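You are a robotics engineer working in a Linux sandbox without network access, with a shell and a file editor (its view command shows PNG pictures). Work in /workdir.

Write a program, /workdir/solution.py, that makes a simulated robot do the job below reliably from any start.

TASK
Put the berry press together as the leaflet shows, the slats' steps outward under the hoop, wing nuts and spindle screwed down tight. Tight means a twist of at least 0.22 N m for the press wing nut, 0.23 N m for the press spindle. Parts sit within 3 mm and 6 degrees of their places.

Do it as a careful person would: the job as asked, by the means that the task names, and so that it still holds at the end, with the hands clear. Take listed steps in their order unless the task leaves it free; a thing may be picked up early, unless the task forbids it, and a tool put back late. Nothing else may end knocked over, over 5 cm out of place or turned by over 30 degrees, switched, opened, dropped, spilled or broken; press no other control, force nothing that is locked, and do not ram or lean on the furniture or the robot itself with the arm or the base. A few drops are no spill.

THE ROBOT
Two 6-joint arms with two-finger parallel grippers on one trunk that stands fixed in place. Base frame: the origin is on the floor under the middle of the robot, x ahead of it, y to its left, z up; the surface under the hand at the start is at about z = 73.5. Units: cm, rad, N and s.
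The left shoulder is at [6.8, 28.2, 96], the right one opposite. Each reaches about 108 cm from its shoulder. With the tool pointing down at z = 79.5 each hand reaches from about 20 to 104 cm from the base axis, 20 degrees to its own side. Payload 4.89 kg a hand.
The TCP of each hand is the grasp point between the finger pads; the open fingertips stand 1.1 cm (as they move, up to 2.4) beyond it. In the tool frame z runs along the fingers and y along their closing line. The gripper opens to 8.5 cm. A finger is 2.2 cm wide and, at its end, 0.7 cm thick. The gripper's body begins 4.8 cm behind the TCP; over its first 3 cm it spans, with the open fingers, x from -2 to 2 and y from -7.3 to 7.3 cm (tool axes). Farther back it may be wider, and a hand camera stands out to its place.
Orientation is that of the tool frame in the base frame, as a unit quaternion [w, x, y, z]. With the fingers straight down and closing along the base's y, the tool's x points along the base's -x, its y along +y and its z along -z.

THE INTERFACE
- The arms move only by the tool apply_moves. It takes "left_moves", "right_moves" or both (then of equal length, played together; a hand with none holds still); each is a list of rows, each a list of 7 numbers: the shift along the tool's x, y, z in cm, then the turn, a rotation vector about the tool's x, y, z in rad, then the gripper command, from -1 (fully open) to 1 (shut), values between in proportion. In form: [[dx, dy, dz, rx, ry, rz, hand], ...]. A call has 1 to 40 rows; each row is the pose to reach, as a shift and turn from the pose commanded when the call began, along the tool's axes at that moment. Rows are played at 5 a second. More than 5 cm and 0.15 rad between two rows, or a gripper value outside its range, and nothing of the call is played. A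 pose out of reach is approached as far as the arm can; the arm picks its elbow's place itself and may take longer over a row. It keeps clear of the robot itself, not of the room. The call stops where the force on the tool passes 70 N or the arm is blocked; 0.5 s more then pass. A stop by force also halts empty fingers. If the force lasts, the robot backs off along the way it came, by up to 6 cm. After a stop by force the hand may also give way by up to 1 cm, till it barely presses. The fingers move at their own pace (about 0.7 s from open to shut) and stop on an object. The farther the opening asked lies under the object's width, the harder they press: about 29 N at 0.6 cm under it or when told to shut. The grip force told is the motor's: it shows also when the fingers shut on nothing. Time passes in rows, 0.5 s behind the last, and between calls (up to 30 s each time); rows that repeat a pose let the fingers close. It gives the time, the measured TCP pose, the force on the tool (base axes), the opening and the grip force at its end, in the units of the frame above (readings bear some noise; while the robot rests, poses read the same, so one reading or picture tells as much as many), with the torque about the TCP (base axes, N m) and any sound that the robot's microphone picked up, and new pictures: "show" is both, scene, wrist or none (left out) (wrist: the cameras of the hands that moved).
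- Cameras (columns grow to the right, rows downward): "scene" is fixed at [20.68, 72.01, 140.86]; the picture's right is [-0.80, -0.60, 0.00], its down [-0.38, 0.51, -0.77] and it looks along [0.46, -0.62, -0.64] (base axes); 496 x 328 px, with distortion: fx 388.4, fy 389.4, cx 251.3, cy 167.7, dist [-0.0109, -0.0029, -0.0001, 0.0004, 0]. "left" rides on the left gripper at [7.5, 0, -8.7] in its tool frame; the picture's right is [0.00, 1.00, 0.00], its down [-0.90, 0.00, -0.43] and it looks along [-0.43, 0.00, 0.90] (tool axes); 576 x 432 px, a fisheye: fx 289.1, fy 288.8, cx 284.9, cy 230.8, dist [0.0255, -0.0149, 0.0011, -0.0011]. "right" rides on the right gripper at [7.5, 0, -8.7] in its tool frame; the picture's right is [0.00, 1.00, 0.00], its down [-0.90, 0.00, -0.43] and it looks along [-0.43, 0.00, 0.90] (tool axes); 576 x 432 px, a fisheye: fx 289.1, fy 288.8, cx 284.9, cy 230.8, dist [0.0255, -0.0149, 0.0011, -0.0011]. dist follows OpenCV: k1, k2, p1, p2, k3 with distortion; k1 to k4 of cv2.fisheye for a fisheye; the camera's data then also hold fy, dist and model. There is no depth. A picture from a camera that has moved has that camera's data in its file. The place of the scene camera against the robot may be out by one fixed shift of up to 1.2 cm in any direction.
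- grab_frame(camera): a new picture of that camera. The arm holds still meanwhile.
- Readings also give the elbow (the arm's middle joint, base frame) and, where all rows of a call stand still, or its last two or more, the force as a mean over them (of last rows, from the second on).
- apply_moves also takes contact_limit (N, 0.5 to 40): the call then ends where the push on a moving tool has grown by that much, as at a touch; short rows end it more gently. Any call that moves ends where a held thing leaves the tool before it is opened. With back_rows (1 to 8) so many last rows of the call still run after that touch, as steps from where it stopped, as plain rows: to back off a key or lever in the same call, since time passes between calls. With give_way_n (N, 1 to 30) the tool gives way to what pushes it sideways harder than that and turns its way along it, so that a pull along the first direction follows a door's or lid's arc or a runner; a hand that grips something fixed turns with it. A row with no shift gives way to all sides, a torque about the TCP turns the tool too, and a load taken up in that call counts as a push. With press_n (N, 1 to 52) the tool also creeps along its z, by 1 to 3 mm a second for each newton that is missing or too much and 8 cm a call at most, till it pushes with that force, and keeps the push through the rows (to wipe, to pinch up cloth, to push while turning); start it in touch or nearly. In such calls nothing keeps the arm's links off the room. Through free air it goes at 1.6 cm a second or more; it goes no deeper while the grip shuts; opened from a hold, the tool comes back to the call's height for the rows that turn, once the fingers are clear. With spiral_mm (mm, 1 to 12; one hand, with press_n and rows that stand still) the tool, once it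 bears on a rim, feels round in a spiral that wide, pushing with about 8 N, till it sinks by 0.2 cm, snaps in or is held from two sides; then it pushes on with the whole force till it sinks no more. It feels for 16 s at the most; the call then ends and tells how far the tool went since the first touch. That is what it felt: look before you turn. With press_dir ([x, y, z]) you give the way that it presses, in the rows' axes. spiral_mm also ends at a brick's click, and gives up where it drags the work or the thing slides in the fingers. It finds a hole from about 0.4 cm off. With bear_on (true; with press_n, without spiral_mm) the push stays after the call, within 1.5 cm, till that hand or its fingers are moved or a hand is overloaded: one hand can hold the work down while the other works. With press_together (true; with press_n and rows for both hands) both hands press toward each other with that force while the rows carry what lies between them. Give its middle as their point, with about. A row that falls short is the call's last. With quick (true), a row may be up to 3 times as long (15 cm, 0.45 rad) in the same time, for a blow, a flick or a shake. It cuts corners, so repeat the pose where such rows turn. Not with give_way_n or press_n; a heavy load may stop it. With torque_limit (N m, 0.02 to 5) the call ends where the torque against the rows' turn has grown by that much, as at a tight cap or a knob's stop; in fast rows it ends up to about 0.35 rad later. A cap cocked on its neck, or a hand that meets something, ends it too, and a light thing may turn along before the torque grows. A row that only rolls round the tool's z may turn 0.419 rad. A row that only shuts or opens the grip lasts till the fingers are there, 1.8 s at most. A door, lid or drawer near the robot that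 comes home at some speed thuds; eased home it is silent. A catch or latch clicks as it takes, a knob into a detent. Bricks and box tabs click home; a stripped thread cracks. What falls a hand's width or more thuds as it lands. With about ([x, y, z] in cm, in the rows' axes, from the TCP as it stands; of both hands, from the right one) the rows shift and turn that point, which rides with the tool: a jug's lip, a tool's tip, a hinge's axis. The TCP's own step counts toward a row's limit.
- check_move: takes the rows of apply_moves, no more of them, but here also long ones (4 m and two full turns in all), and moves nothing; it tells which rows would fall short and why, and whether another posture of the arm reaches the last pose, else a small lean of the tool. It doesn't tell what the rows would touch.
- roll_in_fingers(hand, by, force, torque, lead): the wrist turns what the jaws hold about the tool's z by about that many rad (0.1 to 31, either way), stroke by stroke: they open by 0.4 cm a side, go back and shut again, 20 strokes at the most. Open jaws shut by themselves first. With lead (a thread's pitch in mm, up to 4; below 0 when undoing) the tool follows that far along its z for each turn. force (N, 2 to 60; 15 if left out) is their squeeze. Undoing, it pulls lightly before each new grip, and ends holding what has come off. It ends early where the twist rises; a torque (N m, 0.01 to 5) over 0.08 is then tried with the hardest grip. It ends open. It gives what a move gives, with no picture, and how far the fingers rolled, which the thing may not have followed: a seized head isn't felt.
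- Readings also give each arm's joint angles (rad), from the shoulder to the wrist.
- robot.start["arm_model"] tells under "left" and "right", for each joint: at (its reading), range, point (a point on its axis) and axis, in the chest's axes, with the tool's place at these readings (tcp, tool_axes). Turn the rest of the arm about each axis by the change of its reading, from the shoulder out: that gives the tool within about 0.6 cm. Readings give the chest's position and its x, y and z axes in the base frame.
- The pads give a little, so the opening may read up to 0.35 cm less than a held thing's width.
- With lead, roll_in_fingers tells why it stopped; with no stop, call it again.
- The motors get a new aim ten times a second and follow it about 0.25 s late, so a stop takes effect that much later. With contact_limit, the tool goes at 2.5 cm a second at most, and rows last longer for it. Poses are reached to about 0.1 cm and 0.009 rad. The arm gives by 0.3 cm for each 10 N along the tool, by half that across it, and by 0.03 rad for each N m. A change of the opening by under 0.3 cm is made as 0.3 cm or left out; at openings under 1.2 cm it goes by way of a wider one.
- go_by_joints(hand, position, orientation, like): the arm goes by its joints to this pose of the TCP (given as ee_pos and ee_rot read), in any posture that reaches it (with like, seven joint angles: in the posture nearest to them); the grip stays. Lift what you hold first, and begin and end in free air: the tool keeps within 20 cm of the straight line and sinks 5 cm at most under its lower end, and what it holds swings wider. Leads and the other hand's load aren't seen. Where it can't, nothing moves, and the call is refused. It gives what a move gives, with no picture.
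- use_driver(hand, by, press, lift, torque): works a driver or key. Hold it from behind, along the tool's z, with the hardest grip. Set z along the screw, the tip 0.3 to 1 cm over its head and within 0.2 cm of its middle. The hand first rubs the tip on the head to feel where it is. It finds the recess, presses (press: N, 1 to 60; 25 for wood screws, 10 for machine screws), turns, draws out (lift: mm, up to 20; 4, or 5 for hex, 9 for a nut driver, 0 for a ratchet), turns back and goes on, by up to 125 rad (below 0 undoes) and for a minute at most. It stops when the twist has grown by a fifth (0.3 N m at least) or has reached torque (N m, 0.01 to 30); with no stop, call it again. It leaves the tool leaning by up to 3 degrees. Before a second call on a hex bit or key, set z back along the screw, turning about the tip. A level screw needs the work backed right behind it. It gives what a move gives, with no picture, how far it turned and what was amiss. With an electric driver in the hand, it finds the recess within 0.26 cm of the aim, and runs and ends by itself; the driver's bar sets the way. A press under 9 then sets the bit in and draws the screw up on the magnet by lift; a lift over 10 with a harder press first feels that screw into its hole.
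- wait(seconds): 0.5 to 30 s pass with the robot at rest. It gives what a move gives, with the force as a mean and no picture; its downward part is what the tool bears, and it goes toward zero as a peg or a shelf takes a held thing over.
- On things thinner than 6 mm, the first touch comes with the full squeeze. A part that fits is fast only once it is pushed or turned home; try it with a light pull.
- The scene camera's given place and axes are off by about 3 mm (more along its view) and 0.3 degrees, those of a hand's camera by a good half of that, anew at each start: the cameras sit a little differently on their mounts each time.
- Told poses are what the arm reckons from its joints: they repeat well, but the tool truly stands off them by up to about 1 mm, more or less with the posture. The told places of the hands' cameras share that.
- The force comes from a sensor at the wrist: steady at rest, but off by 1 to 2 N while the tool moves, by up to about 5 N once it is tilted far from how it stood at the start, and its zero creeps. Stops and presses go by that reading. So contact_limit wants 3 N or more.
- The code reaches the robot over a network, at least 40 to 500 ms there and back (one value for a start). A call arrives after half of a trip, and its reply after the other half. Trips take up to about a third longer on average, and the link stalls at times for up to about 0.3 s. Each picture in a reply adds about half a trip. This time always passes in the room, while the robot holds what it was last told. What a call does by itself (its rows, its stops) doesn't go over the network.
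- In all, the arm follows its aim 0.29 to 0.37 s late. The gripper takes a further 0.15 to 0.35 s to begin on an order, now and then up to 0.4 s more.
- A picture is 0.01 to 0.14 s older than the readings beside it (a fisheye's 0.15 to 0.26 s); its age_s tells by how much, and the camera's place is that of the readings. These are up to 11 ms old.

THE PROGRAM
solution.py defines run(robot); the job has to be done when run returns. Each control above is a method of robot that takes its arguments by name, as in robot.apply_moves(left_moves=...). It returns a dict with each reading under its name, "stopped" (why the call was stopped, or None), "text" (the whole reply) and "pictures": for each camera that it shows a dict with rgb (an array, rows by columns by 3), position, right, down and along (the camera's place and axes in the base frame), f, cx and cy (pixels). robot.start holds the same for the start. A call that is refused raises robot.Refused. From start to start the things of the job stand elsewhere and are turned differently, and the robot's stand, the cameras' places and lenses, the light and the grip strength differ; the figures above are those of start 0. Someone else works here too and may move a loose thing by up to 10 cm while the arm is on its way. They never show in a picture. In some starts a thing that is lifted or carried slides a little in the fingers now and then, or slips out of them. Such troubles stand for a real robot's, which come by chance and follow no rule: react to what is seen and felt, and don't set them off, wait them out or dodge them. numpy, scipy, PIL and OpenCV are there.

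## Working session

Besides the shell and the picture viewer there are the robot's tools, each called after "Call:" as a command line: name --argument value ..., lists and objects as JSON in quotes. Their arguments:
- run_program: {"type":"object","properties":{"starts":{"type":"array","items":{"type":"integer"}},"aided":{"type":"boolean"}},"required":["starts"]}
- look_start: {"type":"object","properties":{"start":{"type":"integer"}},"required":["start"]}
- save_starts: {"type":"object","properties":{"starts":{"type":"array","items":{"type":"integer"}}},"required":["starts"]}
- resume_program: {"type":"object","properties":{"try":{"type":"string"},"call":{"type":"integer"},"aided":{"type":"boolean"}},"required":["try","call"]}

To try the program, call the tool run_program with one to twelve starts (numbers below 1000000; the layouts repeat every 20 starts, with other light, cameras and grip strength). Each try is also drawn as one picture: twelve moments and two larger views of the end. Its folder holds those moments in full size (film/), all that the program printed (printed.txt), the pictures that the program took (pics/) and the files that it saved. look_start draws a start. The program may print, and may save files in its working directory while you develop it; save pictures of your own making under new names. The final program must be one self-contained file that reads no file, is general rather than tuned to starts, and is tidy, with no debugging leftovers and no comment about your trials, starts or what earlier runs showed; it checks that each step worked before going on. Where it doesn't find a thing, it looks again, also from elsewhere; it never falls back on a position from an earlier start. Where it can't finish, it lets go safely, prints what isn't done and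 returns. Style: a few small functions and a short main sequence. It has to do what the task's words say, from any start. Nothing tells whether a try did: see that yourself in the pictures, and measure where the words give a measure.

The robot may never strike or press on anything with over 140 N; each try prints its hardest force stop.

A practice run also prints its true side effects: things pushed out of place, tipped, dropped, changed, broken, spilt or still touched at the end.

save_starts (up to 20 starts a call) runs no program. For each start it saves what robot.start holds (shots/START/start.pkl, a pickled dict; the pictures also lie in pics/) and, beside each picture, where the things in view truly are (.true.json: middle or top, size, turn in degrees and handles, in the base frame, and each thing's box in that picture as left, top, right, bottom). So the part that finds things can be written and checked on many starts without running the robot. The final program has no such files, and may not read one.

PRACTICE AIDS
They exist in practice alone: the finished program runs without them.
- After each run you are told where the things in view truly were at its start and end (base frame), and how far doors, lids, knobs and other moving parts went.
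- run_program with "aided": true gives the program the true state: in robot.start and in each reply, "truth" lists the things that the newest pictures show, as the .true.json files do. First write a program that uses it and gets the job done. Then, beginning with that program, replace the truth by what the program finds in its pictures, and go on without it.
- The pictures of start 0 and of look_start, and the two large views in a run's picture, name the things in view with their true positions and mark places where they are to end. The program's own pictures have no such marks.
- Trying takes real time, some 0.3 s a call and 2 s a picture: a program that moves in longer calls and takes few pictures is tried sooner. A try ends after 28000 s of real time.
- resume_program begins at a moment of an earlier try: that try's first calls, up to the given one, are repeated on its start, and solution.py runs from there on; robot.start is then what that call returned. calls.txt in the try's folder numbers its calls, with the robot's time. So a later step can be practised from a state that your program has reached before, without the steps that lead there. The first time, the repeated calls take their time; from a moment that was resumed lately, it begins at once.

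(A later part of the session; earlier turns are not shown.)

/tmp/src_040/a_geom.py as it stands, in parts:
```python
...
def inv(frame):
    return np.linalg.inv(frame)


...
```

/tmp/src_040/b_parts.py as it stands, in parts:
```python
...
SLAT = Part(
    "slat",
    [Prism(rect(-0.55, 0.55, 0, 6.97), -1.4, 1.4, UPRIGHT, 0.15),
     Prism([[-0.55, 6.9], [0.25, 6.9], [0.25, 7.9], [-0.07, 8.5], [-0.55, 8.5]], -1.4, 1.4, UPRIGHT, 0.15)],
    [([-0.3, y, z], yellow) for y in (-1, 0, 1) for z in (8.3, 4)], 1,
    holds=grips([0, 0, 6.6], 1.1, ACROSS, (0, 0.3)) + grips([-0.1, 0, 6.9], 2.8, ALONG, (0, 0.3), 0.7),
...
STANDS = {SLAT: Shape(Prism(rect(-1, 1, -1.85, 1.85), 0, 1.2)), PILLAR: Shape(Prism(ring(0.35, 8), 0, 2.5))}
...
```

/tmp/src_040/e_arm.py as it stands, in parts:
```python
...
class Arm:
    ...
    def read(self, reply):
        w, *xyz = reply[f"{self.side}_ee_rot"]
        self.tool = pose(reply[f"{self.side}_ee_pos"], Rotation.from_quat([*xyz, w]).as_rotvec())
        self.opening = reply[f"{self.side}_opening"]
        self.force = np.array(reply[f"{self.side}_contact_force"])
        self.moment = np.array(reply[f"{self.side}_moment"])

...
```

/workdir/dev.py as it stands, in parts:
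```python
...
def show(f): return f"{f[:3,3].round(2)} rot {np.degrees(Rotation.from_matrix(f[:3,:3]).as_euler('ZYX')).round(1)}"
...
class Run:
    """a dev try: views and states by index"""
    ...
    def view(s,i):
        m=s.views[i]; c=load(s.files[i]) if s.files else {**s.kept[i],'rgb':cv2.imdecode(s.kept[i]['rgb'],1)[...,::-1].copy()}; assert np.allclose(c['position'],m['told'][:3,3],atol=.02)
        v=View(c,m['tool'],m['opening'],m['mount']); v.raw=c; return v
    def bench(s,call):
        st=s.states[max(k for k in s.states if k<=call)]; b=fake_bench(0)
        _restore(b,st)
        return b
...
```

```bash
cd /workdir && cat src/e_arm.py src/c_vision.py src/d_find.py src/debug.py dev.py
```

```text
# ---------------------------------------------------------------- the arms

OPEN = 8.5
DOWN = pose(turn=Y * PI)
FULL_STRETCH, FULL_ROLL = 80.8, 2.95


class Arm:
    """One arm with its gripper and camera. aim is the pose last commanded, tool the one measured."""

    def __init__(self, robot, side):
        self.robot, self.side = robot, side
        model = robot.start["arm_model"][side]
        points = np.array(model["point"])
        self.shoulder = points[0] + robot.start["chest position"]
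        self.sidestep = (model["tcp"] - points[0]) @ model["axis"][1]
        self.mount, self.width, self.load = np.zeros(6), OPEN, None
        self.read(robot.start)
        self.aim = self.tool

    def read(self, reply):
        w, *xyz = reply[f"{self.side}_ee_rot"]
        self.tool = pose(reply[f"{self.side}_ee_pos"], Rotation.from_quat([*xyz, w]).as_rotvec())
        self.opening = reply[f"{self.side}_opening"]
        self.force = np.array(reply[f"{self.side}_contact_force"])
        self.moment = np.array(reply[f"{self.side}_moment"])

    def posture(self, position, axis):
        """The axis of the wrist's middle joint, and how far the arm is stretched."""
        wrist = position - 24.2 * axis - self.shoulder
        heading = np.arctan2(wrist[1], wrist[0]) - np.arcsin(np.clip(self.sidestep / norm(wrist[:2]), -1, 1))
        across = np.array([-np.sin(heading), np.cos(heading), 0])
        ahead = unit(np.cross(axis, across))
        return ahead, norm(wrist - 10 * ahead - self.sidestep * across)

    def strain(self, tool):
        """0 for an easy pose, rising toward the arm's limits, infinite beyond them."""
        stretch = self.posture(tool[:3, 3], tool[:3, 2])[1]
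        sideways = abs(np.cross(Z, unit((tool[:3, 3] - self.shoulder) * [1, 1, 0])) @ tool[:3, 2])
        across = abs(put(tool, -Z * 24.2)[1] - self.shoulder[1])
        roll = abs(self.roll(tool))
        if not 22 < stretch < FULL_STRETCH or roll > FULL_ROLL or sideways > 0.8 or across > 76:
            return np.inf
        return max(0, stretch - 78.5) * 0.5 + max(0, roll - 2.4) * 2 + 0.05 * roll

    def roll(self, tool):
        """The last joint's angle at this pose."""
        ahead = self.posture(tool[:3, 3], tool[:3, 2])[0]
        return np.arctan2(-tool[:3, 1] @ ahead, -tool[:3, 0] @ ahead)

    def rolled(self, position, axis, roll):
        """The tool's pose with this place and direction, and the last joint at this angle."""
        ahead, tool = self.posture(position, axis)[0], pose(position)
        tool[:3, :3] = np.array([-ahead, np.cross(ahead, axis), axis]).T
        return tool @ pose(turn=-Z * roll)

    def line(self, start, end, pace=4.5):
        """Poses along a straight line, near enough for rows; the last joint stays within its range."""
        a, b = (np.r_[tool[:3, 3], tool[:3, 2], self.roll(tool)] for tool in (start, end))
        count = 1
        while True:
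            path = [self.rolled(v[:3], unit(v[3:6]), v[6]) for v in np.linspace(a, b, count + 1)]
            steps = np.array([offset(*pair) for pair in zip(path, path[1:])])
            excess = max(norm(steps[:, :3]).max() / pace, norm(steps[:, 3:]).max() / 0.145)
            if excess <= 1:
                return path[1:]
            count = int(count * excess) + 1

    def play(self, path, **limits):
        """Moves along the poses; gives why the move was stopped, or None."""
        for first in range(0, len(path), 40):
            piece, hand = path[first:first + 40], 1 - 2 * self.width / OPEN
            rows = [[*map(float, offset(np.eye(4), inv(self.aim) @ tool)), float(hand)] for tool in piece]
            reply = self.robot.apply_moves(**{f"{self.side}_moves": rows}, **limits)
            self.read(reply)
            stop, creeps = reply["stopped"], "press_n" in limits
            if not stop and "out of reach" in reply["text"] and norm(offset(self.tool, piece[-1])) > 0.5:
                stop = "fell short of its goal"
            self.aim = self.tool if stop or creeps else piece[-1]
            if self.load and self.opening < 0.3:
                name, self.load = self.load.part.name, None
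                raise Trouble(f"the {name} slipped out of the fingers")
            if stop:
                return stop
        return None

    def move(self, *goals, pace=4.5, settle=0, **limits):
        """Goes to each goal in turn, in straight lines."""
        path = [self.aim]
        for goal in goals:
            path += self.line(path[-1], goal, pace) + [goal]
        return self.play(path[1:-1] + path[-1:] * settle, **limits)

    def trim(self):
        """Takes over the measured place where the hand, at rest in free air, stands off its aim."""
        if norm(offset(self.aim, self.tool)[:3]) > 0.15:
            self.play([self.aim] * 3)
        lag = offset(self.aim, self.tool)[:3]
        if norm(lag) > 0.15:
            self.aim = moved(self.aim, lag)

    def twist(self, angle, sink=0.0, pace=0.4, axis=None, **limits):
        """Turns the hand clockwise about an upright axis, which is its own if none is given."""
        pivot = pose(self.aim[:3, 3] if axis is None else axis)
        return self.play([pivot @ pose(-Z * sink * share, -Z * angle * share) @ inv(pivot) @ self.aim
                          for share in np.linspace(0, 1, int(abs(angle) / pace) + 2)[1:]], **limits)

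    def grip(self, width):
        if abs(width - self.width) > 0.05:
            self.width = float(np.clip(width, 0, OPEN))
            self.play([self.aim] * 3)

    def look(self):
        picture = self.robot.grab_frame(camera=self.side)["pictures"][self.side]
        return View(picture, self.tool, self.opening, self.mount)


# ---------------------------------------------------------------- seeing

GRAIN = 7.0


class View:
    """A picture of a hand camera, with the camera's pose and the hand that blocks part of it."""

    def __init__(self, picture, tool, opening, mount):
        self.rgb = cv2.GaussianBlur(picture["rgb"].astype(np.float32), (0, 0), 0.6)
        self.focal = np.array([picture["f"], picture["fy"]])
        self.centre = np.array([picture["cx"], picture["cy"]])
        self.dist = np.r_[1, picture["dist"]][::-1]
        self.told = pose(picture["position"])
        axes = np.array([picture["right"], picture["down"], picture["along"]]).T
        self.told[:3, :3] = Rotation.from_matrix(axes).as_matrix()
        self.tool, self.hand, self.mount = tool, hand_shape(opening), mount
        self.earlier, self.gain = None, 1.0

    def since(self, earlier):
        """This view, set against an earlier one from the same place."""
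        view = copy.copy(self)
        view.earlier, view.gain = earlier, np.median((self.rgb + 1) / (earlier.rgb + 1), (0, 1))
        return view

    @property
    def camera(self):
        return self.told @ pose(self.mount[:3], self.mount[3:])

    def pixels(self, points):
        local = put(inv(self.camera), points)
        angle = np.arctan2(norm(local[..., :2]), local[..., 2])
        radius = angle * np.polyval(self.dist, np.minimum(angle, 1.4) ** 2)
        return unit(local[..., :2]) * radius[..., None] * self.focal + self.centre

    def colours(self, pixels):
        pixels = np.ascontiguousarray(pixels, np.float32)
        flat = cv2.remap(self.rgb, pixels.reshape(len(pixels), -1, 2), None, cv2.INTER_LINEAR)
        return flat.reshape(*pixels.shape[:-1], 3)

    def novelty(self, points):
        """From 0 to 1, how surely each point looks different than in the earlier view; without one, 1."""
        if self.earlier is None:
            return np.ones(points.shape[:-1], np.float32)
        now, then = (view.colours(view.pixels(points)) for view in (self, self.earlier))
        return np.clip(norm(now - self.gain * then) / (1.5 * GRAIN) - 1, 0, 1)

    def shows(self, points, blockers=()):
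        pixels = self.pixels(points)
        seen = np.all((pixels > 4) & (pixels < np.array(self.rgb.shape[1::-1]) - 5), 1)
        seen &= norm((pixels - self.centre) / self.focal) < 1.04
        for shape, frame in [(self.hand, self.tool), *blockers]:
            seen[seen] = ~shape.hides(frame, self.camera[:3, 3], points[seen])
        return seen

    def match(self, shape, frame, reach, blockers=()):
        """For each visible edge sample: its place, its normal in the picture, and the distance
        (pixels) and the weight of the likeliest edge along that normal."""
        points, directions = shape.edges(frame, self.camera[:3, 3])
        seen = self.shows(points, blockers)
        points, directions = points[seen], directions[seen]
        if not len(points):
            return points, np.zeros((0, 2)), np.zeros(0), np.zeros(0)
        pixels = self.pixels(points)
        along = unit(self.pixels(points + 0.01 * directions) - pixels)
        normals = along[:, ::-1] * [1, -1]
        steps = np.arange(-reach - 1.5, reach + 1.6, 0.5)
        line = pixels[:, None] + steps[:, None] * normals[:, None]
        profile = sum(self.colours(line + k * along[:, None]) for k in (-1.2, 0, 1.2)) / 3
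        slope = norm(profile[:, 3:] - profile[:, :-3]) / 1.5
        steps = (steps[3:] + steps[:-3])[1:-1] / 2
        before, here, after = slope[:, :-2], slope[:, 1:-1], slope[:, 2:]
        peaks = np.where((here >= before) & (here > after), here, 0)
        best = np.arange(len(points)), np.argmax(peaks * np.exp(-(steps / reach) ** 2), 1)
        bend = np.minimum(before[best] - 2 * here[best] + after[best], -1e-6)
        shift = np.clip(0.25 * (before[best] - after[best]) / bend, -0.25, 0.25)
        trust = peaks[best] ** 2 / (peaks[best] ** 2 + GRAIN ** 2)
        return points, normals, steps[best[1]] + shift, trust * norm(directions) / norm(directions).mean()


def edge_equations(view, shape, frame, pivot, reach, blockers=()):
    """How the edges' misses change as the body moves about the pivot, and as the camera moves."""
    points, normals, misses, weights = view.match(shape, frame, reach, blockers)
    pixels, columns = view.pixels(points), []
    rates = np.stack([np.sum((view.pixels(points + 0.01 * axis) - pixels) * normals, 1) / 0.01
                      for axis in (X, Y, Z)], 1)
    for axes, sign in ((pivot, 1), (view.camera, -1)):
        columns += [sign * rates @ axes[:3, :3], sign * np.cross(points - axes[:3, 3], rates) @ axes[:3, :3]]
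    return np.hstack(columns), misses, weights


def robust_step(equations, state, slack, reach):
    """A least-squares step that ignores stray edges; also gives the share of edges that agree."""
    rows, misses, weights = (np.concatenate(column) for column in zip(*equations))
    rows, step, stiffness = rows[:, :len(state)], np.zeros(len(state)), np.diag(4 / np.square(slack))
    for scale in (reach, reach / 2, reach / 3, reach / 4):
        weighted = rows.T * weights / (1 + ((misses - rows @ step) / scale) ** 2) ** 2
        step = np.linalg.solve(weighted @ rows + stiffness, weighted @ misses - stiffness @ state)
    agreeing = weights * np.exp(-((misses - rows @ step) / 1.2) ** 2)
    return state + step, agreeing.sum() / (len(agreeing) + 5)


def fit(shape, guess, views, slack, blockers=(), pivot=None, retries=0):
    """Moves a model from the guess onto its edges in the views; gives the pose and a score.
    slack tells how far it may be shifted along, and turned about, each axis of the pivot.
    Retries start anew from poses round the best one so far."""
    if pivot is None:
        pivot = pose(put(guess, shape.heart))

    def placed(state):
        return pivot @ pose(state[:3], state[3:]) @ inv(pivot) @ guess

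    def settle(state):
        for reach in (6, 4, 3, 2, 2):
            equations = [edge_equations(view, shape, placed(state), pivot @ pose(state[:3]), reach, blockers)
                         for view in views]
            state, score = robust_step(equations, state, slack, reach)
        return state, score

    state, score = settle(np.zeros(6))
    hops = [hop for hop, room in zip(np.diag([0.45] * 3 + [0.14] * 3), slack) if room > hop.sum() / 2]
    for _ in range(retries if hops else 0):
        other, better = max((settle(state + sign * hop) for hop in hops for sign in (1, -1)), key=lambda s: s[1])
        if better < score + 0.02:
            break
        state, score = other, better
    return placed(state), score


def fit_mount(views, guess):
    """Finds how the camera sits on the hand, from views of the base and of the open finger pads."""
    pads = Shape(*[Prism(rect(-1.12, 1.12, 4.25, 4.915), tip_reach(8.5) - 3.75, tip_reach(8.5), turn, 0.1)
                   for turn in around(2)])
    frame, state = guess, np.r_[np.zeros(6), views[0].mount]
    for reach in (10, 8, 6, 4, 3, 2, 2):
        equations = [edge_equations(view, BASE.shape, frame, frame, reach) for view in views]
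        for view in views if reach < 6 else ():
            rows, misses, weights = edge_equations(view, pads, view.tool, view.tool, 2 * reach)
            equations.append((rows * np.repeat([0, 1], 6), misses, weights / 4))
        state, score = robust_step(equations, state, [2, 2, 2, 1e-4, 1e-4, 0.3] + [0.3] * 3 + [0.005] * 3, reach)
        frame, views[0].mount[:] = guess @ pose(state[:3], state[3:6]), state[6:]
    return frame, score


CELL = 0.2
LEVEL, ASLANT = [1, 1, 0.03, 0.005, 0.005, 0.3], [1, 1, 0.6, 0.15, 0.15, 0.3]


def top_map(view, corner, size, z):
    """The view laid out on a level plane: colours, novelty, edge directions (as doubled angles), visibility."""
    x, y = np.mgrid[:size[0], :size[1]] * CELL
    points = np.stack([x + corner[0], y + corner[1], np.full(size, z)], -1)
    rgb = view.colours(view.pixels(points))
    coarse = points[::4, ::4]
    seen = view.shows(coarse.reshape(-1, 3)).reshape(coarse.shape[:2]).astype(np.float32)
    dx, dy = np.gradient(rgb, axis=(0, 1))
    lines = np.stack([(dy * dy - dx * dx).sum(-1), -2 * (dx * dy).sum(-1)], -1)
    lines = cv2.GaussianBlur(lines / (norm(lines)[..., None] + 14 ** 2), (0, 0), 0.7)
    return rgb, view.novelty(points), lines.astype(np.float32), cv2.resize(seen, size[::-1])


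def gathered(image, points, weights):
    """At each cell, the weighted mean of the image over a pattern of points round that cell."""
    cells = np.round(points[:, :2] / CELL).astype(int)
    half = np.abs(cells).max(0)
    kernel = np.zeros(2 * half + 1, np.float32)
    np.add.at(kernel, tuple((cells + half).T), weights)
    return cv2.filter2D(image, -1, kernel, borderType=cv2.BORDER_CONSTANT)


def is_apart(part, frame, others):
    """Whether the part could lie there without being inside one of the other bodies."""
    return (gap_to(others, put(frame, [part.shape.heart])) > 0.3
            and gap_to(others, put(frame, part.shape.points[::9])) > -0.6)


def likeness(part, rest, views, corner, size):
    """At each cell, how well the resting part's outline from above and its colours show, and at what turn."""
    points, directions = part.shape.edges(rest, np.array([0.01, 0.02, 500]))
    spots = put(rest, [spot for spot, _ in part.spots])
    heights = np.r_[points[:, 2], spots[:, 2]]
    layers = np.round((heights - heights.max()) / 0.9)
    lines, paints = {}, {}
    for layer in set(layers):
        maps = [top_map(view, corner, size, corner[2] + heights[layers == layer].mean()) for view in views]
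        cover = np.maximum(sum(seen for *_, seen in maps), 1)
        lines[layer] = sum(found * (seen / cover)[..., None] for *_, found, seen in maps)
        for colour in {colour for _, colour in part.spots}:
            paints[layer, colour] = sum(colour(rgb) * new * seen for rgb, new, _, seen in maps) / cover
    best, best_yaw = np.zeros(size, np.float32), np.zeros(size)
    turns = part.turns if lean_of(rest) < 0.1 else 1
    for yaw in np.arange(0, 2 * PI / turns, min(0.26, 1.0 / norm(points[:, :2]).max())):
        turn, outline, paint = pose(turn=Z * yaw), 0, 0
        doubled = (put(turn, directions) @ [1, 1j, 0]) ** 2 / norm(directions) / norm(directions).sum()
        for layer in set(layers[:len(points)]):
            chosen = layers[:len(points)] == layer
            for k, weights in enumerate((doubled.real, doubled.imag)):
                outline += gathered(lines[layer][..., k], put(turn, points[chosen]), weights[chosen])
        for spot, layer, (_, colour) in zip(put(turn, spots), layers[len(points):], part.spots):
            paint += np.roll(paints[layer, colour], -np.round(spot[:2] / CELL).astype(int), (0, 1))
        score = outline * (paint / len(spots)) ** 2
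        best_yaw[score > best] = yaw
        best = np.maximum(best, score)
    return best, best_yaw


def likely_poses(part, rest, area, others):
    """Where in the area the resting part shows best."""
    views, middle, extent = area
    corner, size = middle - [*extent, 0], tuple(int(2 * e / CELL) for e in extent)
    best, best_yaw = likeness(part, rest, views, corner, size)
    peaks = np.argwhere((best == cv2.dilate(best, np.ones((5, 5)))) & (best > 0.03))
    frames = [pose(corner + [*(peak * CELL), 0], Z * best_yaw[tuple(peak)]) @ rest
              for peak in peaks[np.argsort(-best[tuple(peaks.T)])[:150]]]
    return [frame for frame in frames if is_apart(part, frame, others)]


def colour_share(part, frame, views, blockers=()):
    """The share of the part's visible spots that have their colour, and are new."""
    spots, shares = put(frame, [spot for spot, _ in part.spots]), []
    for view in views:
        found = zip(part.spots, view.colours(view.pixels(spots)), view.novelty(spots), view.shows(spots, blockers))
        shares += [colour(rgb) * new for (_, colour), rgb, new, seen in found if seen]
    return np.mean(shares) if shares else 0.0


def weakest_share(part, frame, views, blockers):
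    """The share of the part's edges that show, in the direction where that is least."""
    shown, whole = np.zeros((2, 2)), 2 * np.eye(2)
    for view in views:
        rows, misses, weights = edge_equations(view, part.shape, frame, np.eye(4), 2, blockers)
        normals = unit(rows[:, :2])
        shown += normals.T * weights * np.exp(-(misses / 1.2) ** 2) @ normals
        whole += normals.T @ normals
    return np.linalg.eigvals(np.linalg.solve(whole, shown)).real.min()


def ranked(fits):
    return sorted(fits, key=lambda entry: -entry[1])


def likeliest(fits):
    return ranked(fits)[0]


def locate(part, guess, views, blockers=(), retries=0):
    """The part's pose near a guess, and a score from its edges and colours. What stands on its foot is
    taken to stand level unless it clearly leans. A slat is tried each way round."""
    stands = lean_of(guess) < 0.03 and part not in (HOOP, BEAM, SPINDLE)
    slack = LEVEL if stands else ASLANT
    frame, score = fit(part.shape, guess, views, slack, blockers, retries=retries)
    if stands and retries:
        leaning, better = fit(part.shape, frame, views, ASLANT, blockers, retries=retries)
        if better > score + 0.12 and lean_of(leaning) > 0.08:
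            frame, score, slack = leaning, better, ASLANT
    if part is SLAT:
        turns = around(8 if retries and lean_of(frame) > 1 else 2)
        fits = ranked(fit(part.shape, end @ turn, views, slack, blockers)
                      for end in part.either_end(frame) for turn in turns)
        frame, score = likeliest(fits + [fit(part.shape, first, views, slack, blockers, retries=1)
                                         for first, _ in fits[:4] if retries])
    score = min(score, weakest_share(part, frame, views, blockers) + 0.15)
    return frame, score * colour_share(part, frame, views, blockers)


def detect(part, rests, area, count=1, others=()):
    """Places clear of the other bodies where the part shows in one of these resting poses, as (pose, score),
    the best first. The area is given by its views, its middle and its half sides."""
    views, kept, heart = area[0], [], part.shape.heart
    guesses = [guess for rest in rests for guess in likely_poses(part, rest, area, others)[:1 + 4 * count]]
    for frame, score in ranked(locate(part, guess, views, others) for guess in guesses):
        if score > 0.2 and len(kept) <= count and all(norm(put(frame, heart) - put(k, heart)) > 2.2 for k, _ in kept):
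            frame, score = locate(part, frame, views, others, retries=3)
            kept.append((frame, score * is_apart(part, frame, others)))
    return ranked(kept)



import pickle, time, traceback
np.set_printoptions(precision=2, suppress=True, linewidth=220)
_LOG, _VIEWS, _STATES, _N = [], [], {}, {'calls': 0, 't': 0, 'truth': None, 'bench': None}
def _fmt(x):
    if isinstance(x, np.ndarray) and x.shape == (4, 4):
        return f"{x[:3,3].round(2)}r{np.degrees(Rotation.from_matrix(x[:3,:3]).as_euler('ZYX')).round(1)}"
    if isinstance(x, np.ndarray) and x.shape == (6,): return f"{x[:3].round(2)}d{np.degrees(x[3:]).round(1)}"
    if isinstance(x, (float, np.floating)): return f"{x:.2f}"
    return str(x)
def DBG(*a):
    line = f"c{_N['calls']} v{len(_VIEWS)-1} " + ' '.join(' '.join(map(_fmt, a)).split()).replace('[ ', '[').replace(' ]', ']')
    open('log.txt', 'a').write(line + '\n')
def _state(b):
    names = {v: k for k, v in globals().items() if isinstance(v, Part)}
    return dict(base=b.base.tolist(), mat=None if b.mat is None else b.mat.tolist(), fitted={k: f.tolist() for k, f in b.fitted.items()},
                stands=[('SLAT' if s is STANDS[SLAT] else 'PILLAR', f.tolist()) for s, f in b.stands], loose=[(names[t.part], t.frame.tolist()) for t in b.loose],
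                arms=[dict(mount=a.mount.tolist(), width=a.width, aim=a.aim.tolist(), load=a.load and (names[a.load.part], a.load.frame.tolist())) for a in b.arms])
def _restore(b, s):
    b.base = np.array(s['base']); b.mat = np.array(s.get('mat') or s['base'])
    b.fitted = {k: np.array(f) for k, f in (s['fitted'].items() if isinstance(s['fitted'], dict) else enumerate(f for _, f in s['fitted']))}
    b.stands = [(STANDS[globals()[n]], np.array(f)) for n, f in s.get('stands', [])]
    b.loose = [Thing(globals()[n], np.array(f)) for n, f in s['loose']]
    for a, d in zip(b.arms, s['arms']):
        a.mount[:] = d['mount']; a.width = d['width']; a.aim = np.array(d['aim'])
        a.load = d['load'] and Thing(globals()[d['load'][0]], np.array(d['load'][1]))
class _Spy:
    def __init__(s, robot): s._r = robot; s.start = robot.start; s.Refused = robot.Refused
    def __getattr__(s, name):
        def call(**kw):
            b = _N['bench']
            if b is not None and getattr(b, 'base', None) is not None: _STATES[_N['calls']] = _state(b)
            r = getattr(s._r, name)(**kw)
            _N['calls'] += 1
            if r.get('truth'): _N['truth'] = r['truth']
            if name != 'grab_frame':
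                extra = [l for l in r['text'].splitlines() if not l.startswith(('t:', 'left_', 'right_', 'chest', 'left joints', 'right joints')) and 'changed by as much as was asked' not in l]
                if extra: DBG('TEXT', extra)
                side = 'left' if 'left_moves' in kw or kw.get('hand') == 'left' else 'right'
                open('calls_log.txt', 'a').write(f"c{_N['calls']} t{r.get('t')} {name} {side} n{len(kw.get(side+'_moves', []))} { {k: v for k, v in kw.items() if 'moves' not in k} } p{r.get(side+'_ee_pos')} q{r.get(side+'_joint angles', [0])[-1]} f{r.get(side+'_contact_force')} m{r.get(side+'_moment')} o{r.get(side+'_opening')} g{r.get(side+'_finger_force')} {(r.get('stopped') or '')[:70]}\n")
            return r
        return call
_look = Arm.look
def _look2(self):
    v = _look(self)
    _VIEWS.append(dict(side=self.side, told=v.told, tool=v.tool, opening=self.opening, mount=self.mount, call=_N['calls'], truth=_N['truth']))
    return v
Arm.look = _look2
_init = Bench.__init__
def _init2(self, robot): _N['bench'] = self; _init(self, robot)
Bench.__init__ = _init2
_main = run
def run(robot):
    t = time.time(); c = time.process_time()
    try: _main(_Spy(robot))
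    except Exception: DBG('CRASH', traceback.format_exc()); raise
    finally:
        DBG('END real', time.time() - t, 'cpu', time.process_time() - c)
        if _N['bench'] is not None and getattr(_N['bench'], 'base', None) is not None: _STATES[_N['calls']] = _state(_N['bench'])
        pickle.dump(dict(views=_VIEWS, states=_STATES), open('dbg.pkl', 'wb'))
import glob,os,sys,json,pickle,time
from vis import load,mont,plane,grid
for f in sorted(glob.glob('/workdir/src/[a-z]_*.py')): exec(compile(open(f).read(),f,'exec'))
np.set_printoptions(precision=3,suppress=True,linewidth=200)
CAM={'left':[7.45,0.025,-8.79],'right':[7.53,-0.16,-8.655]}
def mkview(path,opening=8.5,mount=None):
    c=load(path); side='left' if 'left' in os.path.basename(path) else 'right'
    v=View(c,np.eye(4),opening,np.zeros(6) if mount is None else mount)
    M=pose(CAM[side]); M[:3,:3]=np.array([[0,1,0],[-0.9029,0,-0.4299],[-0.4299,0,0.9029]]).T
    v.tool=v.told@inv(M); v.raw=c; return v
def overlay(v,items,blockers=(),size=500,margin=12,draw=True):
    pts=[]
    for sh,fr in items:
        p,_=sh.edges(fr,v.camera[:3,3]); pts.append(v.pixels(p[v.shows(p,blockers)]))
    px=np.vstack(pts)
    if not len(px): return np.zeros((size,size,3),np.uint8)
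    c=(px.min(0)+px.max(0))/2; s=size/((px.max(0)-px.min(0)).max()+2*margin)
    im=cv2.warpAffine(np.clip(v.rgb,0,255).astype(np.uint8),np.array([[-s,0,size/2+s*c[0]],[0,-s,size/2+s*c[1]]]),(size,size),flags=cv2.INTER_CUBIC)
    if draw:
        for q in (c-px)*s+size/2: cv2.circle(im,(int(q[0]*16),int(q[1]*16)),14,(0,255,60),-1,cv2.LINE_AA,4)
    return im
def measure(make,par,frame,views,slack,free=None,blockers=(),calibrate=False,reaches=(4,3,2,2,2,1.5,1.5)):
    """fit shape parameters together with the pose"""
    par=dict(par); free=free or list(par); guess=frame
    for reach in reaches:
        sh=make(**par); A=[];B=[];W=[]
        dS=[]
        for k in free:
            for e in (1e-4,-1e-4):
                s2=make(**{**par,k:par[k]+e}).samples
                if len(s2)==len(sh.samples): dS.append((s2[:,0]-sh.samples[:,0])/e); break
        from scipy.spatial import cKDTree
        tree=cKDTree(sh.samples[:,0])
        for v in views:
            rows,m,w=edge_equations(v,sh,frame,pose(frame[:3,3]),reach,blockers)
            idx=tree.query(put(inv(frame),v.match(sh,frame,reach,blockers)[0]))[1]
            A.append(np.c_[rows,np.stack([np.sum(rows[:,:3]*(d[idx]@frame[:3,:3].T),1) for d in dS],1)]);B.append(m);W.append(w)
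        A=np.vstack(A);B=np.concatenate(B);W=np.concatenate(W)
        K=np.diag(np.r_[slack,np.array([.3]*3+[.006]*3)*(1 if calibrate else 1e-4),[0.3]*len(free)]**-2.)
        gone=np.r_[offset(guess,frame),views[0].mount*calibrate,np.zeros(len(free))];x=np.zeros(len(K))
        for sc in (reach,reach/2,reach/3,reach/4):
            Wt=A.T*W/(1+((B-A@x)/sc)**2)**2; x=np.linalg.solve(Wt@A+K,Wt@B-K@gone)
        frame=moved(frame,x[:3],x[3:6]); views[0].mount+=x[6:12]*calibrate
        for k,d in zip(free,x[12:]): par[k]+=d
    print({k:round(float(v),3) for k,v in par.items()},show(frame),'mount',views[0].mount)
    return par,frame
def show(f): return f"{f[:3,3].round(2)} rot {np.degrees(Rotation.from_matrix(f[:3,:3]).as_euler('ZYX')).round(1)}"
def DBG(*a): print(*[show(x) if isinstance(x,np.ndarray) and x.shape==(4,4) else x for x in a])
class Run:
    """a dev try: views and states by index"""
    def __init__(s,d):
        s.d=d; D=pickle.load(open(glob.glob(d+'/**/dbg.pkl',recursive=True)[0],'rb')); s.views,s.states=D['views'],D['states']
        s.files=[f for f in sorted(glob.glob(d+'/pics/*.png'),key=lambda f:int(os.path.basename(f).split('_')[0])) if 'scene' not in f][-len(s.views):]
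        s.kept=None if s.files else pickle.load(open('/workdir/keep/'+os.path.basename(d)+'.pkl','rb'))[-len(s.views):]
    def view(s,i):
        m=s.views[i]; c=load(s.files[i]) if s.files else {**s.kept[i],'rgb':cv2.imdecode(s.kept[i]['rgb'],1)[...,::-1].copy()}; assert np.allclose(c['position'],m['told'][:3,3],atol=.02)
        v=View(c,m['tool'],m['opening'],m['mount']); v.raw=c; return v
    def bench(s,call):
        st=s.states[max(k for k in s.states if k<=call)]; b=fake_bench(0)
        _restore(b,st)
        return b
def fake_bench(i):
    class R: start=pickle.load(open(f'/workdir/shots/{i}/start.pkl','rb'))
    return Bench(R)
_d=open('/workdir/src/debug.py').read(); exec(_d[_d.index('def _restore'):_d.index('class _Spy')])
```

```bash
cd /workdir && cat src/a_geom.py sum.py lg.sh cl.sh resume.py; ls runs | tail -15; ls runs/040_start16
```

```text
"""Puts the berry press together in the leaflet's order.

Every part has a small solid model. Its edges are fitted to the hand cameras' pictures to find
the part, to measure how it sits in the fingers, and to check it in its place.
Units are cm, rad and N; a pose is a 4 x 4 matrix in the robot's base frame.
"""
import copy

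import cv2
import numpy as np
from scipy.spatial.transform import Rotation

PI = np.pi
X, Y, Z = np.eye(3)


class Trouble(Exception):
    """A step did not work."""


# ---------------------------------------------------------------- poses

def pose(shift=(0, 0, 0), turn=(0, 0, 0)):
    matrix = np.eye(4)
    matrix[:3, :3] = Rotation.from_rotvec(np.array(turn, float)).as_matrix()
    matrix[:3, 3] = shift
    return matrix


def inv(frame):
    return np.linalg.inv(frame)


def put(frame, points):
    return np.asarray(points, float) @ frame[:3, :3].T + frame[:3, 3]


def moved(frame, shift=(0, 0, 0), turn=(0, 0, 0)):
    """The frame shifted, and turned about its own origin, along the base's axes."""
    matrix = pose(turn=turn) @ frame
    matrix[:3, 3] = frame[:3, 3] + shift
    return matrix


def at_height(frame, z):
    return moved(frame, Z * (z - frame[2, 3]))


def offset(start, end):
    """The shift and the turn, along the base's axes, that lead from one pose to another."""
    turn = Rotation.from_matrix(end[:3, :3] @ start[:3, :3].T).as_rotvec()
    return np.r_[end[:3, 3] - start[:3, 3], turn]


def norm(vectors):
    return np.linalg.norm(vectors, axis=-1)


def unit(vectors):
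    return vectors / (norm(vectors)[..., None] + 1e-12)


def wrap(angle, period=2 * PI):
    return (angle + period / 2) % period - period / 2


def yaw_of(frame):
    return np.arctan2(frame[1, 0], frame[0, 0])


def lean_of(frame):
    return np.arccos(np.clip(frame[2, 2], -1, 1))


# ---------------------------------------------------------------- solid models

def ring(radius, corners=24):
    """A regular polygon whose sides lie at this distance from its middle."""
    angles = (np.arange(corners) + 0.5) * 2 * PI / corners
    return np.c_[np.cos(angles), np.sin(angles)] * radius / np.cos(PI / corners)


def rect(x0, x1, y0, y1):
    return np.array([[x0, y0], [x1, y0], [x1, y1], [x0, y1]], float)


class Prism:
    """A convex outline (anticlockwise) drawn out from z0 to z1; without z1, the mouth of a hole.

    Each edge sample holds its place, its direction (as long as its weight) and the normals of the
    two faces beside it.
    """

    def __init__(self, outline, z0, z1=None, frame=np.eye(4), gap=0.3):
        outline = np.asarray(outline, float)
        low = np.c_[outline, np.full(len(outline), z0)]
        high = low if z1 is None else low + Z * (z1 - z0)
        sides = unit(np.cross(np.roll(low, -1, 0) - low, Z))
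        edges = []
        for i, side in enumerate(sides):
            j = (i + 1) % len(sides)
            edges.append((high[i], high[j], Z, Z if z1 is None else side, True))
            if z1 is not None:
                edges.append((low[i], low[j], -Z, side, True))
                edges.append((low[i], high[i], sides[i - 1], side, len(sides) <= 12))
        samples, sharp = [], []
        for a, b, first, second, is_sharp in edges:
            count = max(1, int(round(norm(b - a) / gap)))
            piece = (b - a) / count
            samples += [[a + piece * (k + 0.5), piece / gap, first, second] for k in range(count)]
            sharp += [is_sharp] * count
        self.samples = np.array(samples) @ frame[:3, :3].T
        self.samples[:, 0] += frame[:3, 3]
        self.sharp = np.array(sharp)
        normals = np.vstack([sides, -Z, Z]) @ frame[:3, :3].T
        anchors = put(frame, np.vstack([low, low[0], high[0]]))
        self.planes = None if z1 is None else (normals, np.sum(normals * anchors, 1))


class Shape:
    """A body made of prisms."""

    def __init__(self, *prisms):
        self.samples = np.vstack([p.samples for p in prisms])
        self.sharp = np.concatenate([p.sharp for p in prisms])
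        self.solids = [p.planes for p in prisms if p.planes]
        self.points = self.samples[:, 0]
        self.heart = (self.points.min(0) + self.points.max(0)) / 2

    def hides(self, frame, eye, points):
        """Which points the body covers, seen from the eye."""
        eye, points = put(inv(frame), eye), put(inv(frame), points)
        hidden = np.zeros(len(points), bool)
        for normals, levels in self.solids:
            rate = (eye - points) @ normals.T + 1e-9
            reach = (levels - 0.02 - points @ normals.T) / rate
            hidden |= np.where(rate < 0, reach, 0).max(1, initial=0) < np.where(rate > 0, reach, 1).min(1, initial=1)
        return hidden

    def distance(self, frame, points):
        """About how far each point lies outside the body."""
        points = put(inv(frame), points)
        return np.min([(points @ normals.T - levels).max(1) for normals, levels in self.solids], 0)

    def edges(self, frame, eye):
        """Places and directions of the edge samples that face the eye."""
        sight = put(inv(frame), eye) - self.samples[:, 0]
        first, second = (np.sum(sight * self.samples[:, k], 1) > 0 for k in (2, 3))
        chosen = self.samples[(first ^ second) | (first & self.sharp)]
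        points = put(frame, chosen[:, 0])
        free = ~self.hides(frame, eye, points)
        return points[free], chosen[free, 1] @ frame[:3, :3].T


def gap_to(bodies, points):
    """The least distance from the points to any of the bodies, which are (shape, pose) pairs."""
    return min((shape.distance(frame, points).min() for shape, frame in bodies), default=99.0)


def tip_reach(opening):
    """How far the fingertips stand beyond the TCP."""
    return np.interp(opening, [0, 1.2, 2.8, 4, 5, 6, 7, 8.5], [2.42, 2.45, 2.4, 2.3, 2.15, 1.95, 1.68, 1.13])


def hand_shape(opening):
    """The gripper with its camera, in the tool frame."""
    w, tip = opening / 2, tip_reach(opening)
    sideways = pose(turn=unit(np.ones(3)) * 2 * PI / 3)
    link = [[0.4, -9], [7.3, -9], [w + 3.4, tip - 4.6], [w + 1.4, tip - 3.8], [w - 0.1, tip - 3.8]]
    prisms = [Prism(rect(-2.1, 2.1, -3, 3), -9, -4.5, gap=1), Prism(rect(-6, 9.5, -3, 3), -16, -9.4, gap=1)]
    for side in (sideways, pose(turn=Z * PI) @ sideways):
        prisms += [Prism(rect(w, w + 0.7, tip - 3.9, tip), -1.1, 1.1, side),
                   Prism(rect(w, w + 1.35, tip - 3.9, tip - 0.6), -0.8, 0.8, side),
                   Prism(link, -1.9, 1.9, side, gap=0.5)]
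    return Shape(*prisms)


"""python3 sum.py 037 : one line per try"""
import sys,glob,re
for d in sorted(glob.glob(f'/workdir/runs/{sys.argv[1]}_*')):
    L=open(d+'/log.txt').read().splitlines()
    print(d.split('/')[-1],L[-1][:50],'|','; '.join(re.sub(r' v\d+ TROUBLE( the)?','',l)[:60] for l in L if 'TROUBLE' in l or 'CRASH' in l))
#!/bin/bash
awk -v a=$2 -v b=$3 '{n=substr($1,2)+0; if(n>=a&&n<=b) print}' /workdir/runs/$1/log.txt | grep -v " survey " | cut -c1-${4:-170}
#!/bin/bash
# cl.sh RUN a b : calls ; lg RUN a b : log
awk -v a=$2 -v b=$3 '{n=substr($1,2)+0; if(n>=a&&n<=b) print}' /workdir/runs/$1/calls_log.txt | sed "s/apply_moves //; s/, /,/g; s/'//g; s/contact_limit: /cl/; s/stopped in row/STOP/; s/ (left hand).*//; s/ (right hand).*//" | cut -c1-150
"""python3 resume.py TRY CALL body.py : builds a dev solution that restores the bench state and runs body (def main(bench))"""
import sys,pickle,subprocess
d,call,body=sys.argv[1],int(sys.argv[2]),sys.argv[3]
S=pickle.load(open(f'/workdir/runs/{d}/dbg.pkl','rb'))['states']
st=S[max(k for k in S if k<=call)]
open('/tmp/_x.py','w').write(f"\n_ST={st!r}\n"+open(body).read()+f"\ndef _main(robot):\n    _N['calls']={call}\n    bench=Bench(robot); _restore(bench,_ST); main(bench)\n")
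subprocess.run(['python3','/workdir/build.py','dev','/tmp/_x.py'])
039_start21
039_start5
039_start8
040_start10
040_start11
040_start12
040_start15
040_start16
040_start17
040_start20
040_start22
040_start23
040_start26
040_start3
040_start7
calls.txt
calls_log.txt
dbg.pkl
film
film.png
log.txt
pics
printed.txt
solution.py
```

```bash
cd /workdir && python3 sum.py 040 && ./lg.sh 040_start16 150 400 200 | grep -v "base \[" | head -70; cat runs/040_start16/printed.txt
```

```text
040_start10 c860 v173 END real 6223.33 cpu 895.27 | c89 slat slipped out of the fingers; c293 hoop does not sit in its place
040_start11 c642 v123 END real 3924.68 cpu 337.53 | 
040_start12 c834 v168 END real 5836.69 cpu 1021.87 | c67 slat does not go all the way down; c118 slat does not go all the way down; c119 slat slipped out of the fingers; c358 hoop does not sit in its place
040_start15 c738 v156 END real 5240.09 cpu 731.52 | c167 slat slipped out of the fingers; c268 hoop slipped out of the fingers
040_start16 c329 v114 END real 4654.49 cpu 2065.33 | c190 slat slipped out of the fingers; c220 fingers missed the slat; c245 no hand gets at the slat; c277 fingers missed the slat; c302 no hand gets at the slat; c327 no hand gets at the slat
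040_start17 c685 v123 END real 4163.65 cpu 334.32 | 
040_start20 c682 v134 END real 4290.00 cpu 427.77 | c210 hoop is not where it was
040_start22 c747 v158 END real 4327.09 cpu 481.89 | c238 plunger is not where it was; c630 no hoop was found
040_start23 c717 v141 END real 4634.92 cpu 397.41 | c339 beam does not sit in its place
040_start26 c663 v125 END real 4037.97 cpu 344.69 | 
040_start3 c647 v123 END real 3721.98 cpu 341.45 | 
040_start7 c781 v161 END real 5112.72 cpu 730.99 | c114 slat slipped out of the fingers; c335 hoop does not sit in its place
c151 v51 held slat [-0.09 -0.11 0.72]d[0.7 1.1 -0.2] 0.78 1.08
c153 v52 held slat [0.01 0.06 0.]d[-0.1 -0. 0.] 0.77 1.08
c153 v52 miss [-0.1 0.08 -12.43]d[-0. -0.1 -0.2] lag [-0. -0.03 -0.02]d[-0. 0.2 0.]
c155 v53 miss [0.06 -0.14 0.]d[-0. -0.1 -0.1] lag [-0.01 0.08 -0.]d[0. 0.1 0.2]
c157 v53 lowered [0.05 -0.06 0.96]d[-0.3 -0. 0.1] [0.4 -0.2 -0.5] [-0.07 0.01 -0.02]
c158 v53 lowered [-0.08 -0. -0.09]d[-0.1 0.4 -0.3] [0.5 -2.3 4.] [-0.17 0.01 0.]
c161 v54 placed 5 slat [-0.19 0.01 0.12] 2.28 0.61 1.00
c161 v54 PLAN slat 0.46 True left [-0. 0. 8.15]r[90. 0. 180.] 1.10
c165 v56 sight slat left [69.98 25.67 74.26]r[180. -0.1 -0.1] [-0.06 0.03 0.]d[-0. 0.3 -0.4] 0.66
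c168 v56 gripped [-0.01 0.06 0.07]d[0.2 0.3 -0.3] 1.13 [0.4 -0.3 0.9]
c170 v57 held slat [0.08 -0.09 -0.12]d[0.6 -0.2 -0.1] 0.76 1.13
c172 v58 held slat [0. 0. 0.]d[-0. 0. 0.] 0.65 1.08
c172 v58 miss [-0.03 0.02 -12.51]d[-0.4 -0.1 0.3] lag [0.02 -0.05 0.06]d[0.4 0.1 0.]
c174 v59 miss [0.05 -0.03 -0.02]d[-0.4 -0.1 0.3] lag [-0.04 0.02 0.02]d[0.4 0.1 -0.3]
c176 v59 lowered [-0.05 0.04 0.84]d[0.2 -0. -0.3] [2.1 0. 1.] [-0.15 -0.16 0.01]
c177 v59 lowered [-0.03 0.04 0.05]d[0.3 -0.2 -0.3] [1.5 -2.2 5.8] [-0.03 0. 0.01]
c180 v60 placed 6 slat [-0.17 -0.21 0.16] 1.89 0.84 1.00
c180 v60 PLAN slat 0.47 True left [0. 0. 8.15]r[-90. 0. 180.] 1.10
c184 v62 sight slat left [62.47 25.53 74.28]r[-179.6 -0.1 0.1] [-0.05 -0.08 0.]d[-0. 0.1 0.8] 0.59
c187 v62 gripped [-0.01 0.03 0.1]d[0.2 0.2 -0.4] 1.08 [0. 0.2 -0.1]
c189 v63 held slat [-0.08 0.06 -0.06]d[-0.5 -0.1 0.] 0.77 1.08
c190 v63 TEXT ['heard: thud', 'stopped in row 9 (left hand): the held thing left the tool; the commanded pose is now the measured one']
c190 v63 TROUBLE the slat slipped out of the fingers
c198 v66 placed 0 slat [-0.03 0.03 0.03] 0.22 0.65 1.00
c198 v66 placed 1 slat [-0.01 -0.01 0.05] 0.68 0.72 1.00
c198 v66 placed 2 slat [-0.04 -0.06 0.06] 0.14 0.62 0.96
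c198 v66 placed 3 slat [-0.05 0.05 0.12] 0.19 0.66 1.00
c198 v66 placed 4 slat [-0.06 0.01 0.07] 0.35 0.64 1.00
c198 v66 placed 5 slat [-0.06 -0.03 0.07] 1.58 0.69 0.99
c198 v66 placed 6 slat [-0.05 -0.03 0.05] 0.21 0.69 1.00
c198 v66 placed 7 slat [0.29 0.21 -0.32] 2.58 0.08 0.17
c211 v72 strays spindle [0.53, 0.26, 0.02]
c211 v72 at spindle [-11.56 -37.95 1.86]r[34.7 -17.8 96.8] 0.53
c211 v72 strays slat [0.64, 0.64, 0.62, 0.62, 0.62, 0.34]
c211 v72 at slat [-0.04 14.68 0.51]r[-98. 85.2 80.5] 0.64
c211 v72 PLAN slat 59.68 False right [-0.97 -0. 8.75]r[180. 40.1 180.] 2.80
c217 v75 sight slat right [62.44 21.22 74.78]r[-102.2 86.6 76.2] [-0.01 0.03 0.03]d[1.5 0.1 0.1] 0.66
c220 v75 gripped [-0.03 0.09 0.98]d[-0.3 -0.2 -0.] 4.65 [-2.6 -1.3 1.9]
c220 v75 TROUBLE the fingers missed the slat
c229 v78 placed 0 slat [-0.02 0.03 0.02] 0.27 0.67 1.00
c229 v78 placed 1 slat [-0.02 0.01 0.06] 0.92 0.71 1.00
c229 v78 placed 2 slat [-0.05 -0.04 0.05] 0.26 0.65 1.00
c229 v78 placed 3 slat [-0.04 0.05 0.11] 0.11 0.70 1.00
c229 v78 placed 4 slat [-0.05 0.02 0.04] 0.37 0.64 1.00
c229 v78 placed 5 slat [-0.06 -0.02 0.1] 1.44 0.67 0.95
c229 v78 placed 6 slat [-0.06 -0.02 0.03] 0.18 0.68 1.00
c229 v78 placed 7 slat [0.23 0.23 -0.46] 3.04 0.07 0.15
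c245 v84 strays spindle [0.54, 0.24, 0.23, 0.01, 0.0]
c245 v84 at spindle [-11.63 -37.94 2.]r[34.5 -17.9 97.9] 0.54
c245 v84 strays slat [0.67, 0.67, 0.65, 0.65, 0.63, 0.6]
c245 v84 at slat [-0.13 14.88 0.35]r[150.2 87.9 -32.3] 0.67
c245 v84 PLAN slat 78.41 False left [-1.22 0. 5.47]r[0. -54.4 180.] 2.80
c245 v84 TROUBLE no hand gets at the slat
c252 v87 placed 0 slat [-0.02 0.04 0.07] 0.32 0.67 1.00
c252 v87 placed 1 slat [-0.01 -0.03 0.08] 0.23 0.71 1.00
c252 v87 placed 2 slat [-0.05 -0.05 0.04] 0.39 0.64 0.98
c252 v87 placed 3 slat [0.18 0.02 0.07] 3.00 0.62 0.99
c252 v87 placed 4 slat [-0.08 0.01 0.05] 0.33 0.66 1.00
c252 v87 placed 5 slat [-0.07 -0.03 0.09] 1.60 0.65 0.92
c252 v87 placed 6 slat [-0.05 -0.02 0.06] 0.33 0.69 1.00
c252 v87 placed 7 slat [0.3 0.23 -0.28] 2.98 0.08 0.17
c267 v93 strays spindle [0.55, 0.25, 0.01, 0.0]
c267 v93 at spindle [-11.63 -37.94 1.98]r[34.5 -17.9 97.9] 0.55
c267 v93 strays slat [0.68, 0.68, 0.63, 0.61, 0.61, 0.38]
c267 v93 at slat [-0.06 14.68 0.49]r[-101. 84.7 77.5] 0.68
c267 v93 PLAN slat 67.27 False right [-0.97 -0. 8.75]r[180. 40.1 180.] 2.80
c274 v96 sight slat right [62.42 21.22 74.79]r[-105.5 86.7 72.8] [-0. 0.05 0.06]d[2. -0.1 0.2] 0.70
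c277 v96 gripped [-0.14 0.16 0.81]d[0.1 0.1 -0.5] 4.65 [-2.6 -1.1 2.1]
c277 v96 TROUBLE the fingers missed the slat
c286 v99 placed 0 slat [-0.03 0.02 0.02] 0.34 0.63 0.97
Trouble: the slat slipped out of the fingers
Trouble: the fingers missed the slat
Trouble: no hand gets at the slat
Trouble: the fingers missed the slat
Trouble: no hand gets at the slat
Trouble: no hand gets at the slat
Not fitted: slat, hoop, plunger, pillar, pillar, beam, wing nut, wing nut, spindle.
```

```bash
cd /workdir && ./cl.sh 040_start16 214 224; ./cl.sh 040_start16 271 280
```

```text
c214 t588.9 right n12 {} p[53.77,21.22,94.46] q-2.461 f[-2.2,-0.8,1.1] m[0.1,-0.13,0.13] o4.65 g0.1 
c216 t590.9 right n6 {} p[53.76,21.21,79.85] q-2.461 f[-2.4,-0.7,2.0] m[0.08,-0.04,0.1] o4.65 g0.2 
c218 t611.4 right n1 {} p[53.76,21.11,78.93] q-2.468 f[-2.1,-1.1,1.6] m[0.11,-0.06,0.15] o4.65 g0.1 
c219 t613.0 right n5 {cl6} p[53.66,21.14,77.89] q-2.466 f[-2.5,-0.7,1.4] m[0.09,-0.07,0.1] o4.65 g0.1 STOP 5
c220 t614.2 right n3 {cl8} p[53.68,21.17,77.89] q-2.461 f[-2.6,-1.3,1.9] m[0.13,-0.1,0.18] o4.65 g0.1 STOP 3
c221 t622.5 right n38 {} p[40.96,-58.97,105.53] q-0.803 f[-0.1,-0.2,-0.3] m[0.03,-0.01,0.02] o4.65 g0.1 
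c222 t623.8 right n3 {} p[40.96,-58.97,105.53] q-0.803 f[-0.1,0.2,-0.4] m[-0.03,0.0,0.01] o4.65 g0.1 
c223 t629.5 left n25 {} p[62.64,6.49,99.15] q-2.094 f[-0.1,-0.2,-0.6] m[-0.01,0.01,-0.03] o8.51 g0.1 
c224 t630.8 left n3 {} p[62.64,6.48,99.14] q-2.094 f[-0.1,-0.1,-0.6] m[-0.03,0.0,-0.04] o8.51 g0.1 
c271 t817.1 right n12 {} p[53.74,21.15,94.52] q-2.457 f[-1.7,-1.1,1.3] m[0.14,-0.06,0.16] o4.65 g0.0 
c273 t819.1 right n6 {} p[53.65,21.29,80.05] q-2.456 f[-2.8,-0.8,1.2] m[0.1,-0.16,0.13] o4.65 g0.0 
c275 t839.8 right n1 {} p[53.63,21.17,79.04] q-2.449 f[-2.4,-1.1,1.4] m[0.13,-0.09,0.17] o4.65 g0.1 
c276 t841.6 right n6 {cl6} p[53.54,21.21,77.72] q-2.447 f[-2.5,-1.0,1.5] m[0.09,-0.08,0.12] o4.65 g0.2 STOP 6
c277 t843.0 right n3 {cl8} p[53.55,21.24,77.72] q-2.445 f[-2.6,-1.1,2.1] m[0.13,-0.08,0.18] o4.65 g0.1 STOP 3
c278 t851.3 right n38 {} p[41.7,-58.99,105.77] q-0.801 f[0.0,-0.5,-0.4] m[0.09,0.01,0.01] o4.65 g0.0 
c279 t852.5 right n3 {} p[41.7,-58.99,105.77] q-0.801 f[0.1,-0.7,-0.6] m[0.11,0.02,0.01] o4.65 g0.1 
c280 t858.2 left n25 {} p[62.7,6.46,99.21] q-2.094 f[0.4,-0.7,0.1] m[0.08,0.08,-0.03] o8.51 g0.1 
```

```bash
cd /workdir && cat > /tmp/t.py <<'E'
exec(open('dev.py').read())
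R=Run('runs/040_start16')
b=R.bench(218)
print('base',show(b.base))
for s,f in b.stands: print('stand', s is STANDS[SLAT], show(inv(b.base)@f))
for t in b.loose: print(t.part.name, show(inv(b.base)@t.frame))
ims=[R.view(i).raw['rgb'] for i in (67,73,74,75)]
from PIL import Image
Image.fromarray(np.vstack([np.hstack(ims[:2]),np.hstack(ims[2:])]).astype(np.uint8)).save('/tmp/a.png')
E
python3 - < /tmp/t.py
```

```text
base [62.48  6.51 74.24] rot [-0. -0.  0.]
stand False [  7.01 -32.01  -0.01] rot [23.9  0.  -0.1]
stand False [  7.02 -39.    -0.  ] rot [14.  -0.  -0.1]
stand True [ 0.01 39.51  0.03] rot [179.6   0.1   0. ]
stand True [ 7.44 39.47  0.03] rot [179.5  -0.2   0.1]
stand True [ 7.49 32.72  0.02] rot [179.1  -0.   -0.1]
stand True [ 0.08 25.93  0.02] rot [-179.6    0.3   -0.1]
stand True [ 7.55 19.14  0.02] rot [-179.6    0.2   -0.1]
stand True [ 0.03 19.1   0.04] rot [179.6   0.    0.1]
stand True [-0.03 32.71  0.03] rot [-179.9   -0.1   -0. ]
stand True [ 7.53 25.91  0.03] rot [180.    0.2   0.1]
beam [-15.97 -29.     0.96] rot [90.2 -0.2  0.3]
hoop [-12.4   30.1    0.94] rot [44.2 -0.   0.7]
plunger [  8.02 -19.95   0.01] rot [27.1 -0.1  0. ]
pillar [  6.99 -32.    -0.  ] rot [29.1  0.1 -0.1]
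pillar [  7.   -38.98  -0.  ] rot [39.4  0.  -0.1]
spindle [-11.56 -37.95   1.86] rot [ 34.7 -17.8  96.8]
wing nut [ -4.65 -16.2    0.01] rot [108.7  -0.   -0. ]
wing nut [ -7.08 -32.11  -0.  ] rot [28.  0. -0.]
slat [-0.05 14.71  0.54] rot [-102.1   86.6   76.2]
spindle's cup [ -2.97 -38.52   0.01] rot [ 2. -0.  0.]
```

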